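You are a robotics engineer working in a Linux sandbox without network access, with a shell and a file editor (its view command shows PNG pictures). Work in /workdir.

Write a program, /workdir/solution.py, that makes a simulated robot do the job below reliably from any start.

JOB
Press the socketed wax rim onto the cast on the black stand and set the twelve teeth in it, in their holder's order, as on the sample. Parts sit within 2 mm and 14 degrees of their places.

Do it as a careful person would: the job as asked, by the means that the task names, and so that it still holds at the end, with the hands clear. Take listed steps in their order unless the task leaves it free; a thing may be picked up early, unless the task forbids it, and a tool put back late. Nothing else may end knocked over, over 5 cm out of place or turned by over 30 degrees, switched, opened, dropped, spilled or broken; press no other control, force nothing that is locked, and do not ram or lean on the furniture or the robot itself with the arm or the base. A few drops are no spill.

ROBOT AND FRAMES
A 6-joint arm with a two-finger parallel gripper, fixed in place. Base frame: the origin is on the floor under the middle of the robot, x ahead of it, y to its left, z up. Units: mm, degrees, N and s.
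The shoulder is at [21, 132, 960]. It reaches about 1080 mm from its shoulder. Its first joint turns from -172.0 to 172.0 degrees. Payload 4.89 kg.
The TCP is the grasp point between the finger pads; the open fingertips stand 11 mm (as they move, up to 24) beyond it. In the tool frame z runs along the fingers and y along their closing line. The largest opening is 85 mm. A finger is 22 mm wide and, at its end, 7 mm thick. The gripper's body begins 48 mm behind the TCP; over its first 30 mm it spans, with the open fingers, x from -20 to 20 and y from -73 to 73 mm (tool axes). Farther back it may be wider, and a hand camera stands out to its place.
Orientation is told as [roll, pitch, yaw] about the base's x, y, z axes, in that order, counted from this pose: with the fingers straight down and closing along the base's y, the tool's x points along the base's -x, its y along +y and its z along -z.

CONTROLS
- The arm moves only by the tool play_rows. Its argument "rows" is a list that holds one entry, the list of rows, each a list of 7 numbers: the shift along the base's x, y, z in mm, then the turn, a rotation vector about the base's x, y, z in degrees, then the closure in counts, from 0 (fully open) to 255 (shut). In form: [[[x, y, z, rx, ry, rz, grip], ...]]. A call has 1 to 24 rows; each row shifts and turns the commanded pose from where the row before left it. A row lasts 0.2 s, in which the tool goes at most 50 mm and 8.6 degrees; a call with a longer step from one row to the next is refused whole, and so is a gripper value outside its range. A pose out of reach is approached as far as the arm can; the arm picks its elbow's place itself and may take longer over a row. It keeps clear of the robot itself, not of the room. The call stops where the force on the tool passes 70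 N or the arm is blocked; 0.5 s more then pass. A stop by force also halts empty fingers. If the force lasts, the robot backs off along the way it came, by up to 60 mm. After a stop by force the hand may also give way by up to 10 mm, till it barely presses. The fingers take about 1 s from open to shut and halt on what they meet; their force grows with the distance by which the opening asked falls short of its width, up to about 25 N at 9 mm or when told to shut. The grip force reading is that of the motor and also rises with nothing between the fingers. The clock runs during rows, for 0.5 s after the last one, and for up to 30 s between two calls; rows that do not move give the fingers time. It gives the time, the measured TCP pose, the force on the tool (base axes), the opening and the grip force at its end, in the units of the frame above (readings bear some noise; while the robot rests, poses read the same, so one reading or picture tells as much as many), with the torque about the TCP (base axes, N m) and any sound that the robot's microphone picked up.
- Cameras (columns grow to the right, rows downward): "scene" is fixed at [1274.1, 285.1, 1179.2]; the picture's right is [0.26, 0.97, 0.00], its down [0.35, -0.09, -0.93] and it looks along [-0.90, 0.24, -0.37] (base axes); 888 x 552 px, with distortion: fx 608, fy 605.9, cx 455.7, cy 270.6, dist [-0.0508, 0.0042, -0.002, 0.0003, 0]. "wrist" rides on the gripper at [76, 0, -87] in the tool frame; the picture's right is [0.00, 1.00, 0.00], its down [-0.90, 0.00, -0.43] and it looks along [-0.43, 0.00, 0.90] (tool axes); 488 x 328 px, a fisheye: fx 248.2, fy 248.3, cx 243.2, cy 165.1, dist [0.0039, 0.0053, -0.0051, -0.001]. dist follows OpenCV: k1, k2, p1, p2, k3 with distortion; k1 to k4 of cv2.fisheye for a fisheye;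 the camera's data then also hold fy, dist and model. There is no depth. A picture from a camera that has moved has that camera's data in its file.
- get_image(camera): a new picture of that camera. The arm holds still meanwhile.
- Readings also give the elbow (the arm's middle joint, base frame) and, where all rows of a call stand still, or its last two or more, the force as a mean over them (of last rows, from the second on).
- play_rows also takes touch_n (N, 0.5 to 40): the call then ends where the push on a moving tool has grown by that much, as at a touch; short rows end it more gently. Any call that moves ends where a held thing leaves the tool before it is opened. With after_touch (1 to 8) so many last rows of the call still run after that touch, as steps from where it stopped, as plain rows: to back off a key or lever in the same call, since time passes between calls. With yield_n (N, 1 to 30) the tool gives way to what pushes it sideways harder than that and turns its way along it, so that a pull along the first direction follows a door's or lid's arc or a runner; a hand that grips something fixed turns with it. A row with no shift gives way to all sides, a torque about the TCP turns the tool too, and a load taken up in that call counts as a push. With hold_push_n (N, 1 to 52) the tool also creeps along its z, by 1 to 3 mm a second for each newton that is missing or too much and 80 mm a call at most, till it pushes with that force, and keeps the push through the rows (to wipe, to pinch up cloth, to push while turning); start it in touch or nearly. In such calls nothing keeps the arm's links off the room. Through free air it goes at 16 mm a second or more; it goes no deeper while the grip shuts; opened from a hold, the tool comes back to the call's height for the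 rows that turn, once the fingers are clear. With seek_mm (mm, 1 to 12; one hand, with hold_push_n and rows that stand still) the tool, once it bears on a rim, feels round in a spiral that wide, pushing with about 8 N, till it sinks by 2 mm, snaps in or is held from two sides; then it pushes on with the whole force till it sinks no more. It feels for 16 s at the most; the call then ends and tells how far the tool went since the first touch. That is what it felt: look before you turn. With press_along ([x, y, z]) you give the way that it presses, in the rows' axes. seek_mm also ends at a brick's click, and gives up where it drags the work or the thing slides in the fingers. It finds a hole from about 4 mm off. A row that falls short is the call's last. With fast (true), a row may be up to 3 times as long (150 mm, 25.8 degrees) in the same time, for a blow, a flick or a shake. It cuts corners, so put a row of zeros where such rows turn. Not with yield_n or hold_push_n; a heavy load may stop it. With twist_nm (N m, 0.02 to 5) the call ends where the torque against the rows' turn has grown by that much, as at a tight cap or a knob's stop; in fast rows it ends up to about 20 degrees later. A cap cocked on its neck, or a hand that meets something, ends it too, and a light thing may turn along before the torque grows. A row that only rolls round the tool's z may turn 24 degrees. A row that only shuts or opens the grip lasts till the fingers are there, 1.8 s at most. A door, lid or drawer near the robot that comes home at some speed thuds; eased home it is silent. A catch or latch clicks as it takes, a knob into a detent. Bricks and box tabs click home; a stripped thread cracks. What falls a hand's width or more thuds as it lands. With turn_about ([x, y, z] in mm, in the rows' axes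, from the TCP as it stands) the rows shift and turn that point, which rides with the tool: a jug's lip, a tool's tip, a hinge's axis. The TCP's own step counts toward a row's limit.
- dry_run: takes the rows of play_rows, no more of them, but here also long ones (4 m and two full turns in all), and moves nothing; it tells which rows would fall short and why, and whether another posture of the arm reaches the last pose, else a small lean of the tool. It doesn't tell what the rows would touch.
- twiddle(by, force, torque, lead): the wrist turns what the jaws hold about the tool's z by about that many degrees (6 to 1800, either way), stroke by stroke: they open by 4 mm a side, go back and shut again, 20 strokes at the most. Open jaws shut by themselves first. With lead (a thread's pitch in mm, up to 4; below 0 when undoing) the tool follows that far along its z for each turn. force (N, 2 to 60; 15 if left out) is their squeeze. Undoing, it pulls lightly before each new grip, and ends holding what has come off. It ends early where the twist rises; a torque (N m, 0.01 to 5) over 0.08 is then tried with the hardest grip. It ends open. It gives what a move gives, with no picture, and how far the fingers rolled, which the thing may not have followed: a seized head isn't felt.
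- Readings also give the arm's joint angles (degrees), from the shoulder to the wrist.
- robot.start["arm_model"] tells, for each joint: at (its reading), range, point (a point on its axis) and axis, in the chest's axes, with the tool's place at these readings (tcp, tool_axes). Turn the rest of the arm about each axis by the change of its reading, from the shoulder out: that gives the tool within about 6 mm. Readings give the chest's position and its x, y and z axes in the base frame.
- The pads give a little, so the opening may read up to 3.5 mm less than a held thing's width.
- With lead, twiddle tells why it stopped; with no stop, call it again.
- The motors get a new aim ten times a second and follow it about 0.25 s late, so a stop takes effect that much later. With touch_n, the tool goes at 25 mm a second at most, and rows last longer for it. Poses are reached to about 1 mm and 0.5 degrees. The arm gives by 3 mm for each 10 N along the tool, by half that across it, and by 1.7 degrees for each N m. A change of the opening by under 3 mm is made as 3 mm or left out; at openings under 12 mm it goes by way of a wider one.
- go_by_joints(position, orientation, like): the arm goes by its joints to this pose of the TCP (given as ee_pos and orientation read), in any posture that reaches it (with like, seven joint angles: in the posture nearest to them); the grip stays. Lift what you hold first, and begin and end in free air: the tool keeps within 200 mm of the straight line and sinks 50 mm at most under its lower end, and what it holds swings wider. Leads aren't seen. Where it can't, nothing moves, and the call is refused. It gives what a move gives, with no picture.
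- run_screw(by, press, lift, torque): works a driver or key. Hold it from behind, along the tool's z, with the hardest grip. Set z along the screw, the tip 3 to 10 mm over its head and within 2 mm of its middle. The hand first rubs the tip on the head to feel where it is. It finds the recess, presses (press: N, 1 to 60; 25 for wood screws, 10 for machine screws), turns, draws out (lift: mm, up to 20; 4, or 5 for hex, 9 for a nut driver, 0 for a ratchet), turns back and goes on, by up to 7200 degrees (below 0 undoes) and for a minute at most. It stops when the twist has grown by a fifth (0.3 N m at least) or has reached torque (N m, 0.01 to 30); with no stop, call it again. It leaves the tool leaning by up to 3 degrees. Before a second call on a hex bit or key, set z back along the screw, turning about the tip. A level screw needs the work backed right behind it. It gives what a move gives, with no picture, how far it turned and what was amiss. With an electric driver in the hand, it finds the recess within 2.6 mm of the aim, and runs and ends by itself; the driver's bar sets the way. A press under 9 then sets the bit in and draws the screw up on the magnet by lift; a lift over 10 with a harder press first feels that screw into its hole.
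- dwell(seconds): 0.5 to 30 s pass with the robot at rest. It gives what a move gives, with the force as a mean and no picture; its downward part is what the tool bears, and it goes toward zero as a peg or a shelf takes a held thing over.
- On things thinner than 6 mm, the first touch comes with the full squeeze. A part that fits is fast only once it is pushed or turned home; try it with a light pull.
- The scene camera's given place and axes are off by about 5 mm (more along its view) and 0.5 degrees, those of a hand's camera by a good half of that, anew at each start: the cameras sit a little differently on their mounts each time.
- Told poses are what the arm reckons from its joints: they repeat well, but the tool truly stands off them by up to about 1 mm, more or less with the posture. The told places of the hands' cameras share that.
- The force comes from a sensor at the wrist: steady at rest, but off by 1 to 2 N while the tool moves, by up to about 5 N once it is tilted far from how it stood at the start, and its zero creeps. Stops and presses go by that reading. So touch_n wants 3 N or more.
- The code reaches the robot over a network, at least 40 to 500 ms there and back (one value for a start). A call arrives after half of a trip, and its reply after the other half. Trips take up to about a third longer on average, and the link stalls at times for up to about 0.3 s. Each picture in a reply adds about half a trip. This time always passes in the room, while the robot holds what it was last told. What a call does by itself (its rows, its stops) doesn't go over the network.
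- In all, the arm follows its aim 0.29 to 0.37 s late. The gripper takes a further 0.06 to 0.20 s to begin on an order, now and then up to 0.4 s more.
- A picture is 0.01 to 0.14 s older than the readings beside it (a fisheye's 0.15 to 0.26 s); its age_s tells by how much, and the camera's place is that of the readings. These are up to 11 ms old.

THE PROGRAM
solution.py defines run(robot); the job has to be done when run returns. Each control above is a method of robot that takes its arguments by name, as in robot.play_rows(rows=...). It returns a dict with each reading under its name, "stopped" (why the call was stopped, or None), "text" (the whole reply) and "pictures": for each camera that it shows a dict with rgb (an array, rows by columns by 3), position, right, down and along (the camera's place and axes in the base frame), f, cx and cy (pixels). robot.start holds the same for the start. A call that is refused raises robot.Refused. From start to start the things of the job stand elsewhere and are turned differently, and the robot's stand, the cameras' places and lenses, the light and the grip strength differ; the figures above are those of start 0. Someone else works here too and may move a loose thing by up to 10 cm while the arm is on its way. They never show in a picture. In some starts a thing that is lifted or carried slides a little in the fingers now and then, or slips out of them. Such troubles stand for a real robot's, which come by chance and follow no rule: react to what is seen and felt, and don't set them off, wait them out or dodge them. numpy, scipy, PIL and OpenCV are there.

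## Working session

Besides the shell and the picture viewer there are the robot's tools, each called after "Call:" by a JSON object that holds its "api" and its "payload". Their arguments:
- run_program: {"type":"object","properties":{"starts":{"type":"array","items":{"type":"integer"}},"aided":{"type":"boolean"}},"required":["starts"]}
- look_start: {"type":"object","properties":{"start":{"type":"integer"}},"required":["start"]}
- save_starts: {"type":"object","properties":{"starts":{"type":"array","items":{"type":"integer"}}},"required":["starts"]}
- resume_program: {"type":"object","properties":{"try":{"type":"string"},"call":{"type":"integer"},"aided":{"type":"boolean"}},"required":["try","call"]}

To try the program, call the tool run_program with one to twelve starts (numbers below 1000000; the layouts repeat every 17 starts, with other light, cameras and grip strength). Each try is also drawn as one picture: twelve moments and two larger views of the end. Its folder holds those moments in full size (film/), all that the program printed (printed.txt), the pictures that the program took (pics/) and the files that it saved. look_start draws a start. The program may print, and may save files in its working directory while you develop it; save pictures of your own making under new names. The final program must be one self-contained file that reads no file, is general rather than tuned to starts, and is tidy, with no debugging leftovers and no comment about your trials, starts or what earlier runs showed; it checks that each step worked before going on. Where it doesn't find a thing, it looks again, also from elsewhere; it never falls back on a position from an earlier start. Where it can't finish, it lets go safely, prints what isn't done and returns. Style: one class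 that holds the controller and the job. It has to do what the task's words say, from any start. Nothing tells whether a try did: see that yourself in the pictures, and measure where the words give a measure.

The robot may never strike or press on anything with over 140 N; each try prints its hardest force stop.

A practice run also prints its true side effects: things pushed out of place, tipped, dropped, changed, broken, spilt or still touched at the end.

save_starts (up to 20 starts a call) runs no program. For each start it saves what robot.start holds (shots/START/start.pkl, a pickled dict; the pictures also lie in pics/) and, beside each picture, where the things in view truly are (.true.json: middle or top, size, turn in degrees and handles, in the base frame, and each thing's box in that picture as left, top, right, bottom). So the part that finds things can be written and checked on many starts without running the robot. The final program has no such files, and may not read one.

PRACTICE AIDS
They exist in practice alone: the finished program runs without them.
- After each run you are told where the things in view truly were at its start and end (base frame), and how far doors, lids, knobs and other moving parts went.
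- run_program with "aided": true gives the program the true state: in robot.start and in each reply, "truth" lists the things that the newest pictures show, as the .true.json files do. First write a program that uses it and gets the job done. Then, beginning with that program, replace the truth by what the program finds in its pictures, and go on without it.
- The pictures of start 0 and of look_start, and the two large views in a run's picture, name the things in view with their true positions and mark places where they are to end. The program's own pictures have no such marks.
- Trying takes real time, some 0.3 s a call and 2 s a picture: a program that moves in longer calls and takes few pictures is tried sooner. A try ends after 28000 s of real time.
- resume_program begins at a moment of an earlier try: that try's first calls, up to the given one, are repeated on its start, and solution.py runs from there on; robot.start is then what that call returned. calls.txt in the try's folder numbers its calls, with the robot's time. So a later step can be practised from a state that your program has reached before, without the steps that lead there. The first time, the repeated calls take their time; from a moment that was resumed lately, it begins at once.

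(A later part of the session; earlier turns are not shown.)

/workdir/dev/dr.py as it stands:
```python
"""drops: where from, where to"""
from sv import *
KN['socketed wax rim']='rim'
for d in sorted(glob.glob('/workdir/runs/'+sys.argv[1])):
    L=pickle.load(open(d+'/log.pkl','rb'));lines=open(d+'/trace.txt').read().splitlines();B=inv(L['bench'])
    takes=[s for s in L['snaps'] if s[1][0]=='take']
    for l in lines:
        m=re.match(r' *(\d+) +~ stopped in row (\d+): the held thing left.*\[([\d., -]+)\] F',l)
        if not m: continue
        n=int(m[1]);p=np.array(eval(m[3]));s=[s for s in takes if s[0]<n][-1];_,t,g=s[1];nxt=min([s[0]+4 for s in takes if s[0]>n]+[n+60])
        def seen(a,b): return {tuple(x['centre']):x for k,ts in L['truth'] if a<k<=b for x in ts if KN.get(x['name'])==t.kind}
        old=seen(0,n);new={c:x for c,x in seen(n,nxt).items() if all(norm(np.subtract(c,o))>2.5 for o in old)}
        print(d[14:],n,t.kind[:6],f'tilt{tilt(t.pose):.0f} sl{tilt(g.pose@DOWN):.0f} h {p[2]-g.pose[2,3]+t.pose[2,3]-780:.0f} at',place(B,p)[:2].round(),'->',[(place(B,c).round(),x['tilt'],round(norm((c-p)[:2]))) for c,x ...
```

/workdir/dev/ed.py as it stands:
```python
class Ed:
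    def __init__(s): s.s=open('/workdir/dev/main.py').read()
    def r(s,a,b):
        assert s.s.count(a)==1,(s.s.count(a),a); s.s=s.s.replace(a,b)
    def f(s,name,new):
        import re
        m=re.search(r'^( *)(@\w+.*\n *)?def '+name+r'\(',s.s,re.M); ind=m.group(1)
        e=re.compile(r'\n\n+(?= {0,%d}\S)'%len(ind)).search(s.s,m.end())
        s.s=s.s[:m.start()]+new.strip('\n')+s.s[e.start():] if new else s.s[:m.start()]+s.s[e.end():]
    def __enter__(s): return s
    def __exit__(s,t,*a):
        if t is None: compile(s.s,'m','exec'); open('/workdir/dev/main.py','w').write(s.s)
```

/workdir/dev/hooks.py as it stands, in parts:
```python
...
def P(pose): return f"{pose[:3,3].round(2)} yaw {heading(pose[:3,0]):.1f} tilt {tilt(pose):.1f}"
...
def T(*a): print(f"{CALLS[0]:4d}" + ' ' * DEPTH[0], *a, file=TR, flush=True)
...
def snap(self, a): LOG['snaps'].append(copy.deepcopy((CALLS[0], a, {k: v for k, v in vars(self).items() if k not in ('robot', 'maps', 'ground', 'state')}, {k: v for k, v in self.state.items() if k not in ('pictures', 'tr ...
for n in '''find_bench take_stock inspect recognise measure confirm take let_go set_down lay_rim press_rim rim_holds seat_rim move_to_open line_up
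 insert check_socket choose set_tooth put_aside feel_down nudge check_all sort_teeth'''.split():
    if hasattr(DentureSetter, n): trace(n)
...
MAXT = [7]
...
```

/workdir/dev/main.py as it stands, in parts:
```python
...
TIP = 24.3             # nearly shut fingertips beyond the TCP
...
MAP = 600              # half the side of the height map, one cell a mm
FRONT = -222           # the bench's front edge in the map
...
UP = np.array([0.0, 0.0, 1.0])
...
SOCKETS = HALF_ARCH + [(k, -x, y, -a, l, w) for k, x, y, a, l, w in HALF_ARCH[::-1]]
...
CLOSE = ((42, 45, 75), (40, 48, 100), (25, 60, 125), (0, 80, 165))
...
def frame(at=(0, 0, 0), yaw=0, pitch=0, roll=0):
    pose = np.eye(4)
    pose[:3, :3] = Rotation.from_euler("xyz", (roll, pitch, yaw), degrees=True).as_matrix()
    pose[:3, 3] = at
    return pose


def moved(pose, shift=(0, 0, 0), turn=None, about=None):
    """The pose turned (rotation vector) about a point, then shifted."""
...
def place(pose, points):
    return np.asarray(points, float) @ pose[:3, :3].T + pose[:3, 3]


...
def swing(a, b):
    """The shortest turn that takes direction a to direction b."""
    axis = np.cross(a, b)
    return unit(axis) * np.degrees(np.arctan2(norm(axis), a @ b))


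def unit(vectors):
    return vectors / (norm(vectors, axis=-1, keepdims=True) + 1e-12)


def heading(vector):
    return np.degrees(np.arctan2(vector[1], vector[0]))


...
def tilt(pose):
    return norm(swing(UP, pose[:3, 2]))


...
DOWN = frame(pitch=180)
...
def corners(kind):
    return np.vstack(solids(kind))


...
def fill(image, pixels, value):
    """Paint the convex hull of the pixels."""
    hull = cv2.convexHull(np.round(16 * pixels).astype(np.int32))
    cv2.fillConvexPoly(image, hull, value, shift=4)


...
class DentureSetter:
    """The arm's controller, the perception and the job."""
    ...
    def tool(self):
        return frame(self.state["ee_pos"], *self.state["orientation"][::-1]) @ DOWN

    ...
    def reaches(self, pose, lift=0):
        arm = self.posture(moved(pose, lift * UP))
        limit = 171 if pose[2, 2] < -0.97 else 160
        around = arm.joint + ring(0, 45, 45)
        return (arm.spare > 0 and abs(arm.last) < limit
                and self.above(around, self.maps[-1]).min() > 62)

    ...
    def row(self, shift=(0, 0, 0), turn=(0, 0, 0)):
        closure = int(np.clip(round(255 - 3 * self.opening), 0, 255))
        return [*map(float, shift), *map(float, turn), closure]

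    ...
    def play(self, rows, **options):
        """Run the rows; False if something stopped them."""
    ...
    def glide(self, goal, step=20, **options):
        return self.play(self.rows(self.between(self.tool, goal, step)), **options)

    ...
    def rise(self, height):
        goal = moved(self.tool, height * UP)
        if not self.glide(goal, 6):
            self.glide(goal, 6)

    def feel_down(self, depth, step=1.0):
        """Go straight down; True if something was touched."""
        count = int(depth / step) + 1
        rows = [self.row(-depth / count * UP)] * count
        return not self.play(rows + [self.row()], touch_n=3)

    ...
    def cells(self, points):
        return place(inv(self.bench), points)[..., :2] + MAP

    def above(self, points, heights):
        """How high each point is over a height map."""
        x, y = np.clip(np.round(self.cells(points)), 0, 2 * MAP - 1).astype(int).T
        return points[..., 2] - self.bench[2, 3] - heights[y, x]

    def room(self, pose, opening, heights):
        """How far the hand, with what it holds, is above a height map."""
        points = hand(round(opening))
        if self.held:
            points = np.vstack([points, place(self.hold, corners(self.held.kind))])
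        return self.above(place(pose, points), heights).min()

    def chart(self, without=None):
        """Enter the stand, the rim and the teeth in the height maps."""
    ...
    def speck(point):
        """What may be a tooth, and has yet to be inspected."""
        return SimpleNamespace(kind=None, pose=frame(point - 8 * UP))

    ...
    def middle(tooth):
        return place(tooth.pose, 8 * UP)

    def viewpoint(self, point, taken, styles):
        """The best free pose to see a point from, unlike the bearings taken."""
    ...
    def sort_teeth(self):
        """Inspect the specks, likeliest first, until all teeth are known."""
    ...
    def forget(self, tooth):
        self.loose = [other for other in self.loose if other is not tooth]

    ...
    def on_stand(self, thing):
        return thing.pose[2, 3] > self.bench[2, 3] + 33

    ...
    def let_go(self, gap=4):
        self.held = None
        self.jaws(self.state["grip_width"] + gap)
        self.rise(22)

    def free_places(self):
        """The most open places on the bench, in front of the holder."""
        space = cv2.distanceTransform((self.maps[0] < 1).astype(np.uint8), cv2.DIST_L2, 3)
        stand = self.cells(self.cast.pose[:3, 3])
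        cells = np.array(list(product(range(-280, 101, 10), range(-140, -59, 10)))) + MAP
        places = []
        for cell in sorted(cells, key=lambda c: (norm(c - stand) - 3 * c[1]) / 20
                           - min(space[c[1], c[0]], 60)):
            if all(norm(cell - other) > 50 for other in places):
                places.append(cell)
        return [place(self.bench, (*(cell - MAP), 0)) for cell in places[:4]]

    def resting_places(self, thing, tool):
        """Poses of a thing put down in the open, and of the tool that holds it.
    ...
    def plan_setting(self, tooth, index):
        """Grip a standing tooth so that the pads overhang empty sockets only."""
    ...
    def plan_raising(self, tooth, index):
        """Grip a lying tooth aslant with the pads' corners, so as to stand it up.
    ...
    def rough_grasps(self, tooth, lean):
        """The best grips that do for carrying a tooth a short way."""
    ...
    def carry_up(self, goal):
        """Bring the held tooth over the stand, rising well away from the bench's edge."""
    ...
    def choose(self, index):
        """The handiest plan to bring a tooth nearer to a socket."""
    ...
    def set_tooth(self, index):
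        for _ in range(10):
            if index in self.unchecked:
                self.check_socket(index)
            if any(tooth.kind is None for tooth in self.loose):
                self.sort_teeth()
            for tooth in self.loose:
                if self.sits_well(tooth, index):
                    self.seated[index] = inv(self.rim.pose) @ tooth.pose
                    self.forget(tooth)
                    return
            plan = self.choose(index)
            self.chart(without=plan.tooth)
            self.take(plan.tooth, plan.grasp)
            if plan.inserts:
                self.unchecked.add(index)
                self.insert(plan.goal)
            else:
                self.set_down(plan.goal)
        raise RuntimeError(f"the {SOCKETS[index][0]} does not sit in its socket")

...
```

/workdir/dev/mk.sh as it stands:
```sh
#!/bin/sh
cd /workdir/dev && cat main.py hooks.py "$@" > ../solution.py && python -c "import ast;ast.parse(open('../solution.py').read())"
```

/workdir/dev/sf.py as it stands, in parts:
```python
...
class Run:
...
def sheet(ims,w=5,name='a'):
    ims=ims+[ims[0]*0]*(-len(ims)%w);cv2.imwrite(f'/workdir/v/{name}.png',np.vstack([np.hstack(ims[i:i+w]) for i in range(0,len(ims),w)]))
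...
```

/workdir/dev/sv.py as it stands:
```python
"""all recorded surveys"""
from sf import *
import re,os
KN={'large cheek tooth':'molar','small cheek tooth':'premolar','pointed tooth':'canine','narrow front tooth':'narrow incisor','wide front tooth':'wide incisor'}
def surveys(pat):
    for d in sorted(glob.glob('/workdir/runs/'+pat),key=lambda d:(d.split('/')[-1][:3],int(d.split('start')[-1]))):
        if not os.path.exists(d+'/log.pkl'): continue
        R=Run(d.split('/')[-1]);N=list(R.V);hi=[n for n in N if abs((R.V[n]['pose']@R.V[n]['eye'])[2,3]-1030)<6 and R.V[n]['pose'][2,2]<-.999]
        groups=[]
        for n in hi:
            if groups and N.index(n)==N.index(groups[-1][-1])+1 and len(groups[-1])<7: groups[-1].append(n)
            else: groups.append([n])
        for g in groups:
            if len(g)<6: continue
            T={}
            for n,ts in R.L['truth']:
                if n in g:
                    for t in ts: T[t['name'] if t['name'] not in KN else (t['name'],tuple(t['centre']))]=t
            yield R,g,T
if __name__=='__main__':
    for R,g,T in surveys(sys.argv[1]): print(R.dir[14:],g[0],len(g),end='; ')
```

View /workdir/v/a.png

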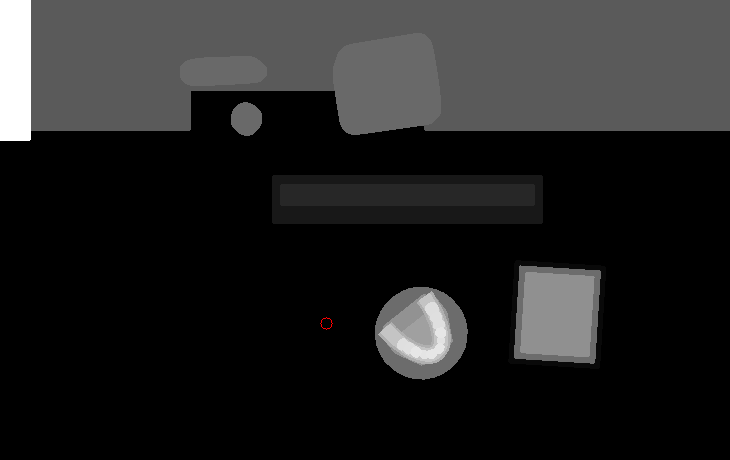

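```bash
cd /workdir/dev && cat t10.py; cat > e12.py <<'E'
from ed import *
with Ed() as e:
    e.r("""        A thing that leans is set upright; a tooth on its head is laid on its side.
""","""        A thing that leans is set upright; a tooth on its head is laid on its
        side, if it is held from the side.
""")
    e.r("""        if tilt(thing.pose) > 135:
            turn = 2 * swing(tool[:3, 2], -UP)
""","""        if tilt(thing.pose) > 135 and tilt(tool @ DOWN) > 55:
            turn = 74 * unit(swing(tool[:3, 2], -UP))
""")
    e.f('plan','''
    def plan_rest(self, tooth, index, grasp):
        """Find a place in the open from which a tooth can be taken further."""
        options = []
        for goal, pose in self.resting_places(tooth, grasp.pose):
            if len(options) < 6 and self.room(pose, grasp.opening, self.maps[-1]) > -2:
                sequel = self.plan(SimpleNamespace(kind=tooth.kind, pose=goal), index)
                options += [(sequel.cost, goal)] if sequel else []
        if not options:
            return None
        goal = min(options, key=lambda option: option[0])[1]
        return SimpleNamespace(tooth=tooth, grasp=grasp, goal=goal, inserts=False,
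                               cost=40 + grasp.cost)

    def plan_tipping(self, tooth, index):
        """Grip a tooth that stands on its head from the side, so as to lay it down."""
        grasps = [self.grasp(tooth, heading(tooth.pose[:3, 0]) + turn, -11, 60)
                  for turn in range(0, 360, 90)]
        grasp = min(filter(None, grasps), key=lambda option: option.cost, default=None)
        return grasp and self.plan_rest(tooth, index, grasp)

    def plan(self, tooth, index):
        """The next move for a tooth that stands, lies or is upside down."""
        if tilt(tooth.pose) < 45:
            return self.plan_setting(tooth, index)
        if tilt(tooth.pose) < 135:
            return self.plan_raising(tooth, index)
        return self.plan_tipping(tooth, index) if tilt(tooth.pose) > 165 else None
''')
    e.r("""        styles = [(-11, 40), (11, -40)]
        if tilt(tooth.pose) < 135:
            styles += [(-11, 20), (11, -20), *product((0, 5, -5, 8, -8, 10.5, -10.5), [0])]
""","""        styles = [(-11, 40), (11, -40), (-11, 20), (11, -20)]
        styles += [(offset, 0) for offset in (0, 5, -5, 8, -8, 10.5, -10.5)]
""")
    e.f('plan_moving','''
    def plan_moving(self, tooth, index):
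        """Carry a tooth that is hard to get at to a place where it is easy."""
        for lean in (0, 5, 12, 22):
            for grasp in self.rough_grasps(tooth, lean):
                plan = self.plan_rest(tooth, index, grasp)
                if plan:
                    return plan
        return None
''')
E
python e12.py; cat > t13.py <<'E'
from sv import *
import time
R=Run('026_start30');D=R.D
i=[k for k,s in enumerate(R.L['snaps']) if s[1][0]=='choose' and s[1][1]==11][0]
n,a=R.snap(i)
for k in range(3):
    t0=time.time();p=D.choose(11);D.chart(without=p.tooth);q=p.goal@inv(p.tooth.pose)@p.grasp.pose
    print(n,p.cost,tilt(p.grasp.pose@DOWN),tilt(q@DOWN),tilt(p.goal),D.room(q,p.grasp.opening,D.maps[1]),time.time()-t0,place(inv(p.grasp.pose)@p.tooth.pose,9.5*UP));p.tooth.pose=p.goal
E
python t13.py
```

```text
from sv import *
for d in sorted(glob.glob('/workdir/runs/'+sys.argv[1])):
    for s in pickle.load(open(d+'/log.pkl','rb'))['snaps']:
        if s[1][0]!='take' or s[1][1].kind=='rim' or tilt(s[1][1].pose)<45: continue
        _,t,g=s[1];c=g.pose[:3,1];p=place(t.pose,corners(t.kind));T=np.array([outermost(p,c),outermost(p,-c)])
        print(d[14:],s[0],t.kind[:6],round(tilt(t.pose)),'len' if abs(c@t.pose[:3,2])>.7 else 'x',(T[:,2]-s[2]['bench'][2,3]).round(1),'low',round(p[:,2].min()-s[2]['bench'][2,3],1))
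912 41.38064910481633 59.999999999930694 13.999999999940908 105.709843882873 -0.8876572351770164 2.092935085296631 [-8.06 -0.   22.6 ]
912 27.08079494260666 61.99999999992977 43.70984388291959 0.0 1.6197588625078652 0.26236939430236816 [-9.64 -0.   22.06]
912 0.0 3.4363545690745328e-18 3.436354569074533e-18 0.0 -779.8221633474657 0.030274629592895508 [ 8.3  0.  20. ]
```

```bash
cd /workdir/dev && nproc && cat > t14.py <<'E'
"""planner fuzz: a tooth dropped anywhere"""
import os;os.environ['OMP_NUM_THREADS']=os.environ['OPENBLAS_NUM_THREADS']='1'
from sv import *
import time,multiprocessing as mp
cv2.setNumThreads(1)
RUNS=[d.split('/')[-1] for d in sorted(glob.glob('/workdir/runs/02[56]*'))]
LIE={'molar':[(80,0),(0,80),(180,0)],'premolar':[(82,0),(0,80)],'canine':[(85,0),(0,81),(0,93)],'narrow incisor':[(0,83),(0,104),(84,0)],'wide incisor':[(0,104),(0,96),(83,0)]}
CACHE={}
def case(seed):
    rng=np.random.default_rng(seed);name=RUNS[seed%len(RUNS)]
    R=CACHE.setdefault(name,None) or Run(name);CACHE[name]=R;D=R.D
    S=[k for k,s in enumerate(R.L['snaps']) if s[1][0]=='choose'];n,a=R.snap(rng.choice(S));index=a[1];kind=SOCKETS[index][0]
    D.loose=[t for t in D.loose if t.kind!=kind];D.failed_grips=[];D.chart()
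    while True:
        xy=np.array([rng.uniform(-330,260),rng.uniform(-215,65)])
        if rng.random()<.4: xy=D.cells(D.cast.pose[:3,3])-MAP+unit(rng.normal(size=2))*rng.uniform(45,75)
        p,r=LIE[kind][rng.integers(len(LIE[kind]))];pose=frame(place(D.bench,(*xy,0)),rng.uniform(0,360),p,r)@frame(-8*UP)
        pts=place(pose,corners(kind));h=pts[:,2]-D.bench[2,3]-D.above(pts,D.ground)
        if np.ptp(h)<1 and h.max()<14 and norm((pts-D.cast.pose[:3,3])[:,:2],axis=1).min()>45 and xy[1]>-215 and all(norm(D.middle(t)-place(pose,8*UP))>13 for t in D.loose): break
    pose=moved(pose,-D.above(pts,D.ground).min()*UP);t=SimpleNamespace(kind=kind,pose=pose);D.loose.append(t)
    return D,t,index,xy,name
def one(seed):
    D,t,index,xy,name=case(seed);t0=time.time();out=[];tl=tilt(t.pose);ds=norm((D.middle(t)-D.cast.pose[:3,3])[:2]);reach=norm((D.middle(t)-D.base)[:2])
    D.chart(without=t);taken=[]
    for k in range(3):
        v=D.viewpoint(D.middle(t),taken,CLOSE)
        if not v: return seed,False,name,t.kind,round(tl),xy.round(),round(ds),round(reach),'noview'
        taken.append(v[0])
    for k in range(6):
        try: p=D.choose(index)
        except RuntimeError as e: return seed,False,name,t.kind,round(tl),xy.round(),round(ds),round(reach),out
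        out.append(round(p.cost))
        if p.inserts: return seed,True,name,t.kind,round(tl),xy.round(),round(ds),round(reach),out,round(time.time()-t0)
        p.tooth.pose=p.goal
    return seed,False,name,t.kind,round(tl),xy.round(),round(ds),round(reach),out
if __name__=='__main__':
    with mp.Pool() as P: res=P.map(one,range(int(sys.argv[1]),int(sys.argv[2])),1)
    print(sum(r[1] for r in res),len(res),Counter(len(r[8]) for r in res if r[1]),max(r[-1] for r in res if r[1]))
    for r in res:
        if not r[1]: print(*r)
E
timeout 560 python t14.py 0 200
```

```text
2
180 200 Counter({3: 130, 2: 49, 4: 1}) 6
6 False 025_start7 narrow incisor 104 [ -44. -151.] 65 724 []
13 False 026_start35 premolar 80 [  95. -138.] 63 639 []
15 False 026_start37 molar 0 [  -4. -168.] 67 656 []
16 False 026_start38 narrow incisor 104 [  56. -143.] 71 731 []
23 False 025_start2 molar 0 [-115. -163.] 51 659 [46]
42 False 025_start2 molar 0 [-71.  25.] 148 852 []
55 False 026_start39 molar 0 [-138. -176.] 66 690 []
56 False 026_start40 wide incisor 83 [-320.   60.] 389 933 []
57 False 025_start12 molar 0 [  4. -72.] 58 641 [40]
72 False 026_start37 molar 0 [ -95. -150.] 62 664 []
93 False 026_start39 molar 0 [-10. -86.] 112 781 []
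97 False 025_start15 premolar 80 [-75. -70.] 50 701 noview
108 False 026_start35 molar 0 [  65. -105.] 59 667 []
122 False 026_start30 molar 0 [ -47. -140.] 68 594 []
123 False 026_start31 molar 0 [ 55. -91.] 73 692 []
147 False 026_start36 molar 0 [131. -38.] 269 856 []
179 False 026_start30 molar 0 [ -33. -126.] 55 611 []
180 False 026_start31 narrow incisor 104 [ -52. -159.] 54 605 []
183 False 026_start34 molar 0 [ -11. -182.] 71 682 []
190 False 025_start12 narrow incisor 104 [-281.   62.] 322 815 []
```

```bash
cd /workdir/dev && python - <<'E'
from ed import *
with Ed() as e:
    e.r("    return norm(swing(UP, pose[:3, 2]))\n","    return np.degrees(np.arccos(np.clip(pose[2, 2], -1, 1)))\n")
E
timeout 570 python t14.py 0 260
```

```text
(no output)
```

```bash
cd /workdir/dev && pkill -f t14.py; python - <<'E'
s=open('t14.py').read()
s=s[:s.index("if __name__")]+'''if __name__=='__main__':
    seeds=range(int(sys.argv[1]),int(sys.argv[2])) if len(sys.argv)==3 else map(int,sys.argv[1:])
    with mp.Pool(2,maxtasksperchild=10) as P:
        for r in P.imap_unordered(one,seeds): print(*r,flush=True)
'''
s=s.replace("R=CACHE.setdefault(name,None) or Run(name);CACHE[name]=R;D=R.D","R=Run(name);D=R.D")
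open('t14.py','w').write(s)
E
timeout 500 python t14.py 0 200 > f.txt 2>&1; wc -l f.txt; grep False f.txt; awk '$2=="True" && $NF>8' f.txt; free -m
```

```text
41 f.txt
6 False 025_start7 narrow incisor 104 [ -44. -151.] 65 724 []
13 False 026_start35 premolar 80 [  95. -138.] 63 639 []
16 False 026_start38 narrow incisor 104 [  56. -143.] 71 731 []
15 True 026_start37 molar 180 [  -4. -168.] 67 656 [43, 41, 28, 0] 15
               total        used        free      shared  buff/cache   available
Mem:            3984         393        3508          13         335        3591
Swap:              0           0           0
```

```bash
cd /workdir/dev && cat > t15.py <<'E'
from t14 import *
ims=[]
for seed in map(int,sys.argv[1:]):
    D,t,index,xy,name=case(seed);D.chart(without=t);print(seed,name,t.kind,index,xy,'tilt',round(tilt(t.pose)),'free',[(D.cells(p)-MAP).round() for p in D.free_places()])
    for lean in (0,12):
        for g in D.rough_grasps(t,lean)[:2]:
            P=list(D.resting_places(t,g.pose));ok=[(a,b) for a,b in P if D.room(b,g.opening,D.maps[-1])>-2]
            seq=[bool(D.plan(SimpleNamespace(kind=t.kind,pose=a),index)) for a,b in ok[:5]] if tilt(t.pose)<135 else ''
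            print('  lean',lean,'cost',round(g.cost,1),'slant',round(tilt(g.pose@DOWN)),len(P),len(ok),seq)
    if tilt(t.pose)>135: print('  tip',[bool(D.grasp(t,heading(t.pose[:3,0])+k,-11,60)) for k in range(0,360,90)])
    up=[D.plan_setting(SimpleNamespace(kind=t.kind,pose=D.holder@frame((x,-20,8),yaw)),index) for x in (-126,-60,0,60,126) for yaw in (0,90)];print('  setting',[u and u.grasp.risk for u in up])
    h=D.maps[0];im=np.clip(h*3,0,255).astype(np.uint8)[MAP-240:MAP+100,MAP-350:MAP+280];im=cv2.cvtColor(im,cv2.COLOR_GRAY2BGR)
    fill(im,D.cells(place(t.pose,corners(t.kind)))-(MAP-350,MAP-240),(0,0,255));ims.append(im[::-1])
sheet(ims,2)
E
timeout 300 python t15.py 6 13 16 23 42 180
```

```text
6 025_start7 narrow incisor 7 [ -44.45 -151.3 ] tilt 104 free [array([-190.,  -60.]), array([ -80., -100.]), array([-140.,  -90.]), array([-250.,  -60.])]
  setting [0, 0, 0, 0, 0, 0, 1, 0, 0, 0]
13 026_start35 premolar 10 [  94.68 -137.5 ] tilt 80 free [array([ -60., -100.]), array([-190.,  -60.]), array([-120., -100.]), array([-250.,  -60.])]
  setting [0, 0, None, None, 0, 0, 0, 0, 0, 0]
16 026_start38 narrow incisor 7 [  56.12 -143.19] tilt 104 free [array([-190.,  -60.]), array([-120., -100.]), array([-250.,  -60.]), array([-230., -110.])]
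  setting [None, 0, None, 0, None, 0, None, 0, None, 0]
23 025_start2 molar 0 [-115.06 -162.58] tilt 180 free [array([-270.,  -60.]), array([-220.,  -80.]), array([-280., -110.]), array([-230., -130.])]
  lean 0 cost 10.2 slant 0 48 48 
  lean 0 cost 10.2 slant 0 48 48 
  tip [False, False, False, False]
  setting [0, 0, 0, 0, 0, 0, 0, 0, 0, 0]
42 025_start2 molar 0 [-71.06  25.41] tilt 180 free [array([-270.,  -60.]), array([-220.,  -80.]), array([-280., -110.]), array([-230., -130.])]
  lean 0 cost 5.4 slant 0 46 46 
  lean 0 cost 5.4 slant 0 46 46 
  lean 12 cost 13.1 slant 12 46 44 
  lean 12 cost 13.1 slant 12 46 44 
  tip [False, False, False, False]
  setting [0, 0, 0, 0, 0, 0, 0, 0, 0, 0]
180 026_start31 narrow incisor 4 [ -51.74 -159.43] tilt 104 free [array([-180.,  -60.]), array([-240.,  -60.]), array([-170., -110.]), array([-230., -110.])]
  setting [None, None, 0, 0, 0, 0, 0, 0, 0, 0]
```

View /workdir/v/a.png

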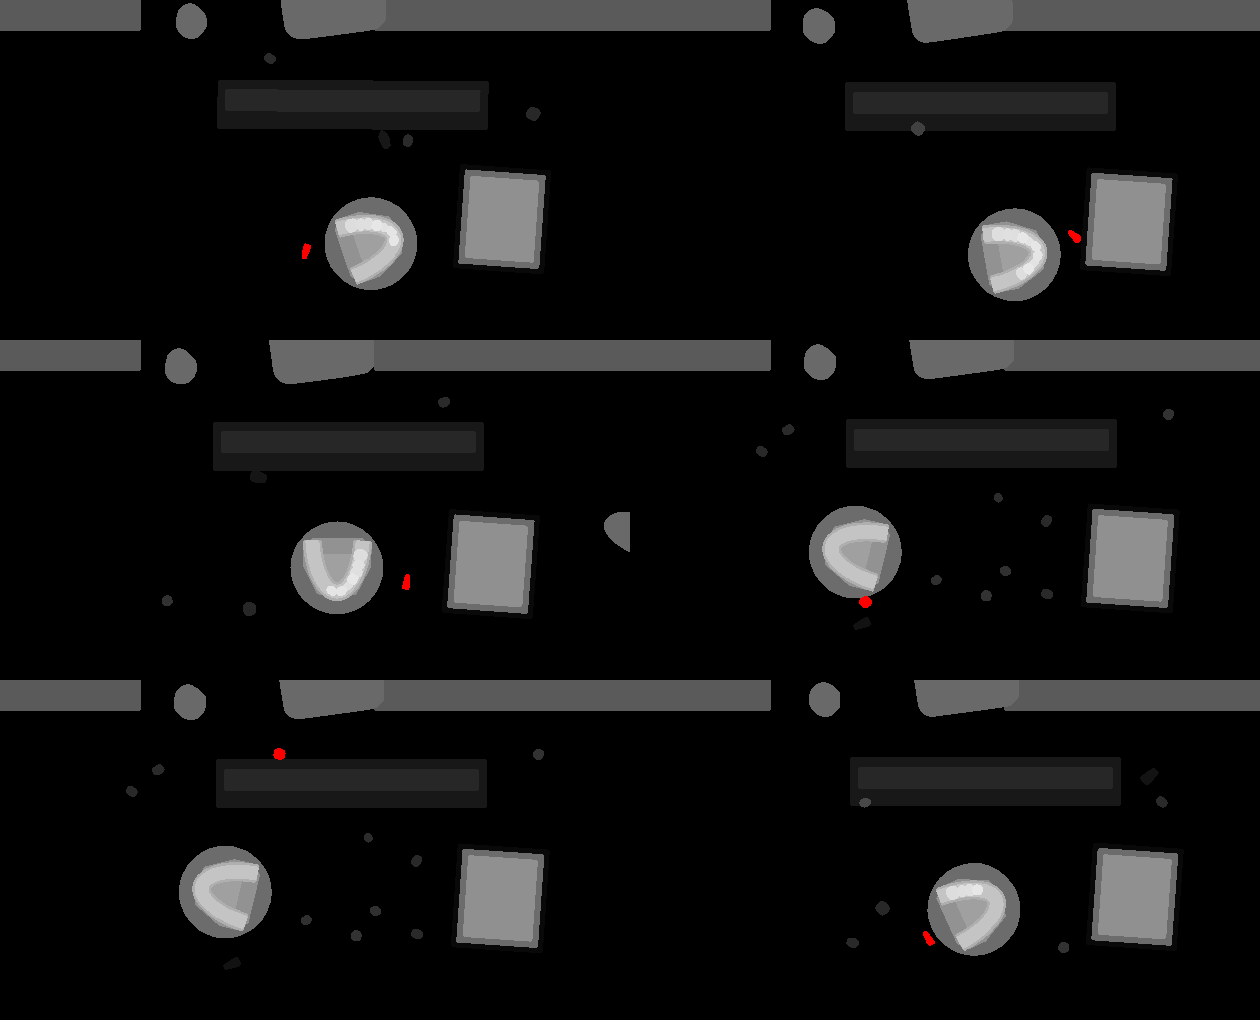

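```bash
cd /workdir/dev && cat > e13.py <<'E'
from ed import *
with Ed() as e:
    e.f('plan_rest','')
    e.f('plan_tipping','''
    def plan_tipping(self, tooth):
        """Grip a tooth that stands on its head from the side, so as to lay it down."""
        grasps = [self.grasp(tooth, heading(tooth.pose[:3, 0]) + turn, -11, 60)
                  for turn in range(0, 360, 90)]
        for grasp in sorted(filter(None, grasps), key=lambda option: option.cost):
            for goal, pose in self.resting_places(tooth, grasp.pose):
                if self.room(pose, grasp.opening, self.maps[-1]) > -2:
                    return SimpleNamespace(tooth=tooth, grasp=grasp, goal=goal, inserts=False,
                                           cost=40 + grasp.cost)
        return None
''')
    e.r("self.plan_tipping(tooth, index) if","self.plan_tipping(tooth) if")
    e.f('plan_moving','''
    def plan_moving(self, tooth, index):
        """Carry a tooth that is hard to get at to a place where it is easy."""
        for lean in (0, 5, 12, 22):
            for grasp in self.rough_grasps(tooth, lean):
                options = []
                for goal, pose in self.resting_places(tooth, grasp.pose):
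                    if len(options) < 6 and self.room(pose, grasp.opening, self.maps[-1]) > -2:
                        sequel = self.plan(SimpleNamespace(kind=tooth.kind, pose=goal), index)
                        options += [(sequel.cost, goal)] if sequel else []
                if options:
                    goal = min(options, key=lambda option: option[0])[1]
                    return SimpleNamespace(tooth=tooth, grasp=grasp, goal=goal, inserts=False,
                                           cost=40 + grasp.cost)
        return None

    def sweep(self, tooth):
        """Push a tooth that cannot be gripped into the open, with the back of a finger."""
        self.chart(without=tooth)
        spot = np.r_[self.middle(tooth)[:2], self.bench[2, 3] + 1]
        space, options = self.open_space(), []
        for bearing, side, offset in product(range(0, 360, 10), (90, -90), (0, 4, -4, 8, -8)):
            way = frame(yaw=bearing)[:3, 0]
            start = frame(spot - 22 * way, bearing + side) @ DOWN @ frame((offset, 0, -TIP))
            x, y = self.cells(spot + 55 * way).astype(int)
            if y > MAP + FRONT + 50 and all(
                    self.room(pose, 0, self.maps[1]) > 0 and self.reaches(pose, 22)
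                    for pose in (moved(start, length * way) for length in range(0, 61, 10))):
                options.append((3 * abs(offset) - min(space[y, x], 45), start, way))
        if not options or self.on_stand(tooth):
            raise RuntimeError(f"there is no room to grip the {tooth.kind}")
        _, start, way = min(options, key=lambda option: option[0])
        self.forget(tooth)
        self.travel(moved(start, 12 * UP), 0)
        if not self.feel_down(17) or self.tool[2, 3] > start[2, 3] + 1:
            raise RuntimeError(f"the fingers met something beside the {tooth.kind}")
        self.play([self.row(2 * UP), self.row()])
        self.glide(moved(self.tool, 60 * way), 3, touch_n=4)
        self.rise(22)
        self.loose.append(self.speck(spot + 52 * way + 3 * UP))
''')
    e.r('''    def free_places(self):
        """The most open places on the bench, in front of the holder."""
        space = cv2.distanceTransform((self.maps[0] < 1).astype(np.uint8), cv2.DIST_L2, 3)
''','''    def open_space(self):
        """How far each cell of the bench is from the nearest thing."""
        return cv2.distanceTransform((self.maps[0] < 1).astype(np.uint8), cv2.DIST_L2, 3)

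    def free_places(self):
        """The most open places on the bench, in front of the holder."""
        space = self.open_space()
''')
    e.f('choose','''
    def candidates(self, index):
        """The loose teeth that fit a socket; one on the stand comes before all others."""
        kind = SOCKETS[index][0]
        teeth = [tooth for tooth in self.loose if tooth.kind == kind]
        if not teeth:
            raise RuntimeError(f"no loose {kind} was found")
        return [tooth for tooth in teeth if self.on_stand(tooth)] or teeth

    def choose(self, index):
        """The handiest plan to bring a tooth nearer to a socket, if there is one."""
        teeth = self.candidates(index)
        in_the_way = [other for other in self.loose if any(
            0 < norm(self.middle(other) - self.middle(tooth)) < 35 for tooth in teeth)]
        for planner, group in ((self.plan, teeth), (self.plan_moving, teeth),
                               (self.plan_moving, in_the_way)):
            plans = []
            for tooth in group:
                self.chart(without=tooth)
                plans.append(planner(tooth, index))
            if any(plans):
                return min(filter(None, plans), key=lambda plan: plan.cost)
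        return None
''')
    e.r('''            plan = self.choose(index)
''','''            plan = self.choose(index)
            if plan is None:
                self.sweep(self.candidates(index)[0])
                continue
''')
s=open('t14.py').read()
s=s.replace('''        try: p=D.choose(index)
''','''        try:
            p=D.choose(index)
            if p is None:
                def travel(g,o=0): D.state=dict(D.state,ee_pos=list(g[:3,3]-13*UP))
                D.travel=travel;D.feel_down=D.play=D.glide=D.rise=lambda *a,**k:True
                D.sweep(t);sp=D.loose.pop();t.pose=moved(t.pose,(D.middle(sp)-D.middle(t))*(1,1,0));D.loose.append(t);out.append('sweep');continue
''')
open('t14.py','w').write(s)
E
python e13.py; sed -i 's/put_aside feel_down nudge/put_aside feel_down sweep/' hooks.py; timeout 560 python t14.py 0 200 > f.txt 2>&1; wc -l f.txt; grep -E 'False|sweep|Error' f.txt; awk '$2=="True" && $NF>8' f.txt
```

```text
122 f.txt
6 True 025_start7 narrow incisor 104 [ -44. -151.] 65 724 ['sweep', 60, 28, 3] 5
13 False 026_start35 premolar 80 [  95. -138.] 63 639 []
16 True 026_start38 narrow incisor 104 [  56. -143.] 71 731 ['sweep', 45, 33, 2] 5
23 False 025_start2 molar 180 [-115. -163.] 51 659 [50, 41, 'sweep', 'sweep', 'sweep', 'sweep']
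42 False 025_start2 molar 180 [-71.  25.] 148 852 [45, 41, 'sweep', 'sweep', 'sweep', 'sweep']
56 False 026_start40 wide incisor 83 [-320.   60.] 389 933 []
97 False 025_start15 premolar 80 [-75. -70.] 50 701 noview
```

```bash
cd /workdir/dev && cat > t16.py <<'E'
from t14 import *
D,t,index,xy,name=case(42);D.chart(without=t);print(D.holder[:3,3],D.bench[:3,3],D.ground.max(),D.ground[MAP,MAP-25:MAP+25])
for tl in (80,92,105.7):
  out=[]
  for yaw in range(0,360,45):
    t.pose=frame(place(D.bench,(-220,-80,0)),yaw,tl)@frame(-8*UP);t.pose[2,3]-=D.above(place(t.pose,corners(t.kind)),D.ground).min()
    p=D.plan(t,index);out.append(p and (round(p.cost),round(tilt(p.grasp.pose@DOWN))))
  print(tl,out)
E
python t16.py; grep -E ' (molar 180|wide incisor 104)' f.txt | cut -c1-110
```

```text
[793.85 412.85 779.91] [794.56 413.56 780.54] 200.0 [13. 13. 13. 13. 13. 13. 13. 13. 13. 13. 13. 13. 13. 13. 13. 13. 13. 13. 13. 13. 13. 13. 13. 13. 13. 13. 13. 13. 13. 13. 13. 13. 13. 13. 13. 13. 13. 13. 13. 13. 13. 13.
 13. 13. 13. 13. 13. 13. 13. 13.]
80 [None, None, None, (21, 62), (21, 62), None, None, None]
92 [None, None, None, (24, 62), (24, 62), None, None, None]
105.7 [None, None, None, None, None, None, None, None]
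12 True 026_start34 wide incisor 104 [  53. -152.] 65 721 [44, 26, 0] 3
15 True 026_start37 molar 180 [  -4. -168.] 67 656 [43, 41, 28, 0] 1
24 True 025_start4 wide incisor 104 [-91. -54.] 108 806 [47, 26, 0] 3
36 True 026_start39 wide incisor 104 [-95.  35.] 216 899 [48, 29, 2] 4
23 False 025_start2 molar 180 [-115. -163.] 51 659 [50, 41, 'sweep', 'sweep', 'sweep', 'sweep']
42 False 025_start2 molar 180 [-71.  25.] 148 852 [45, 41, 'sweep', 'sweep', 'sweep', 'sweep']
57 True 025_start12 molar 180 [  4. -72.] 58 641 [45, 41, 27, 2] 1
72 True 026_start37 molar 180 [ -95. -150.] 62 664 [42, 41, 28, 0] 1
88 True 026_start34 wide incisor 104 [  47. -145.] 56 726 [49, 26, 0] 3
93 True 026_start39 molar 180 [-10. -86.] 112 781 [41, 41, 40, 29, 1] 6
101 True 025_start7 wide incisor 104 [ 70. -96.] 69 806 [47, 27, 0] 4
102 True 026_start29 wide incisor 104 [-64. -66.] 72 646 [26, 0] 0
108 True 026_start35 molar 180 [  65. -105.] 59 667 [45, 41, 40, 27, 0] 4
113 True 026_start40 wide incisor 104 [-241. -174.] 255 691 [44, 27, 0] 3
122 True 026_start30 molar 180 [ -47. -140.] 68 594 [42, 31, 0] 0
```

```bash
cd /workdir/dev && cat > t16.py <<'E'
from t14 import *
D,t,index,xy,name=case(42);D.chart(without=t)
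for kind,p,r in (('molar',105.7,0),('wide incisor',0,104),('narrow incisor',0,104),('canine',0,100),('premolar',95,0)):
  t.kind=kind
  for yaw in range(0,360,60):
    t.pose=frame(place(D.bench,(-220,-80,0)),yaw,p,r)@frame(-8*UP);t.pose[2,3]-=D.above(place(t.pose,corners(t.kind)),D.ground).min()
    for side,slant in product((90,-90),(50,62)):
        g=D.grasp(t,heading(t.pose[:3,2])+side,-11,slant)
        if not g or g.pose[:3,2]@t.pose[:3,2]>0: continue
        o=[]
        for x,y in product(np.linspace(-126,126,13),range(0,360,30)):
            goal=D.holder@frame((x,-20,8),y);q=goal@inv(t.pose)@g.pose
            o.append((D.reaches(q,22),round(D.room(q,g.widths[1]+6,D.maps[1]),1),round(D.room(q,g.widths[1]+6,D.maps[2]),1),x,y))
        print(kind,yaw,slant,round(g.cost,1),np.array(max(o)),np.array(max(o,key=lambda a:a[1])))
E
python t16.py; grep -h -o "\], [0-9]*, [0-9]*)" <(python dr.py '02*') | awk '{print $2}' | sort -n | tr -d '\n'
```

```text
molar 120 50 0.0 [  1.  -16.4 -16.4  42.  330. ] [   1.   -16.4  -16.4 -126.     0. ]
molar 120 62 0.0 [ 1.  -2.6 -6.4 21.  90. ] [ 1.  -2.6 -6.4  0.  90. ]
molar 180 50 0.0 [  1.  -16.4 -16.4  42.  330. ] [   1.   -16.4  -16.4 -126.     0. ]
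molar 180 62 0.0 [ 1.  -2.6 -6.4 21.  90. ] [ 1.  -2.6 -6.4  0.  90. ]
wide incisor 240 50 4.0 [  1.   -9.3  -9.3 -42.  210. ] [   1.    -9.3   -9.3 -126.    90. ]
wide incisor 240 62 4.0 [  1.    2.1   0.2  21.  180. ] [   1.     2.1   -1.6 -126.    90. ]
narrow incisor 240 50 4.2 [  1.  -10.6 -10.6 -42.  210. ] [   1.   -10.6  -10.6 -126.    90. ]
narrow incisor 240 62 4.2 [  1.    0.8  -1.1  21.  180. ] [   1.     0.8   -2.9 -126.    90. ]
canine 240 50 1.5 [  1.   -4.3  -8.5  21.  180. ] [  1.   -4.3  -8.5   0.  180. ]
canine 240 62 1.5 [  1.   -0.1  -3.5  84.  180. ] [  1.   -0.1  -3.5   0.  180. ]
premolar 120 50 1.8 [ 1.  -3.7 -5.6 21.  90. ] [   1.    -3.7   -7.6 -126.     0. ]
premolar 120 62 1.8 [  1.    0.5  -1.  126.   90. ] [ 1.   0.5 -1.   0.  90. ]
premolar 180 50 1.8 [ 1.  -3.7 -5.6 21.  90. ] [   1.    -3.7   -7.6 -126.     0. ]
premolar 180 62 1.8 [  1.    0.5  -1.  126.   90. ] [ 1.   0.5 -1.   0.  90. ]Traceback (most recent call last):
  File "/workdir/dev/dr.py", line 10, in <module>
    n=int(m[1]);p=np.array(eval(m[3]));s=[s for s in takes if s[0]<n][-1];_,t,g=s[1];nxt=min([s[0]+4 for s in takes if s[0]>n]+[n+60])
                                         ~~~~~~~~~~~~~~~~~~~~~~~~~~~~^^^^
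IndexError: list index out of range
```

```bash
cd /workdir/dev && cat > x3.py <<'E'
MAXT[0] = 6
SPOTS = {1: (0, 0, 3), 3: (31, -24, -12), 4: (9, -15, 2)}
_insert, _choose, _set = DentureSetter.insert, DentureSetter.choose, DentureSetter.set_tooth
def insert(self, goal):
    at = SPOTS.pop(len(self.seated), None)
    if at is None: return _insert(self, goal)
    g = goal.copy(); g[:3, 3] = at; g[2, 3] = 16
    self.carry_up(self.rim.pose @ g @ inv(self.hold)); self.feel_down(16 - at[2]); T('PRACTICE RELEASE', at); self.let_go(8)
SWEPT = []
def choose(self, index):
    lying = [t for t in self.loose if t.kind and tilt(t.pose) > 45 and t.pose[2, 3] < 789]
    if lying and not SWEPT:
        SWEPT.append(1); self.sweep(lying[0]); self.sort_teeth()
    return _choose(self, index)
def set_tooth(self, index):
    if index < 6: _set(self, index)
DentureSetter.insert, DentureSetter.choose, DentureSetter.set_tooth = insert, choose, set_tooth
E
./mk.sh x3.py
```

```text
(no output)
```

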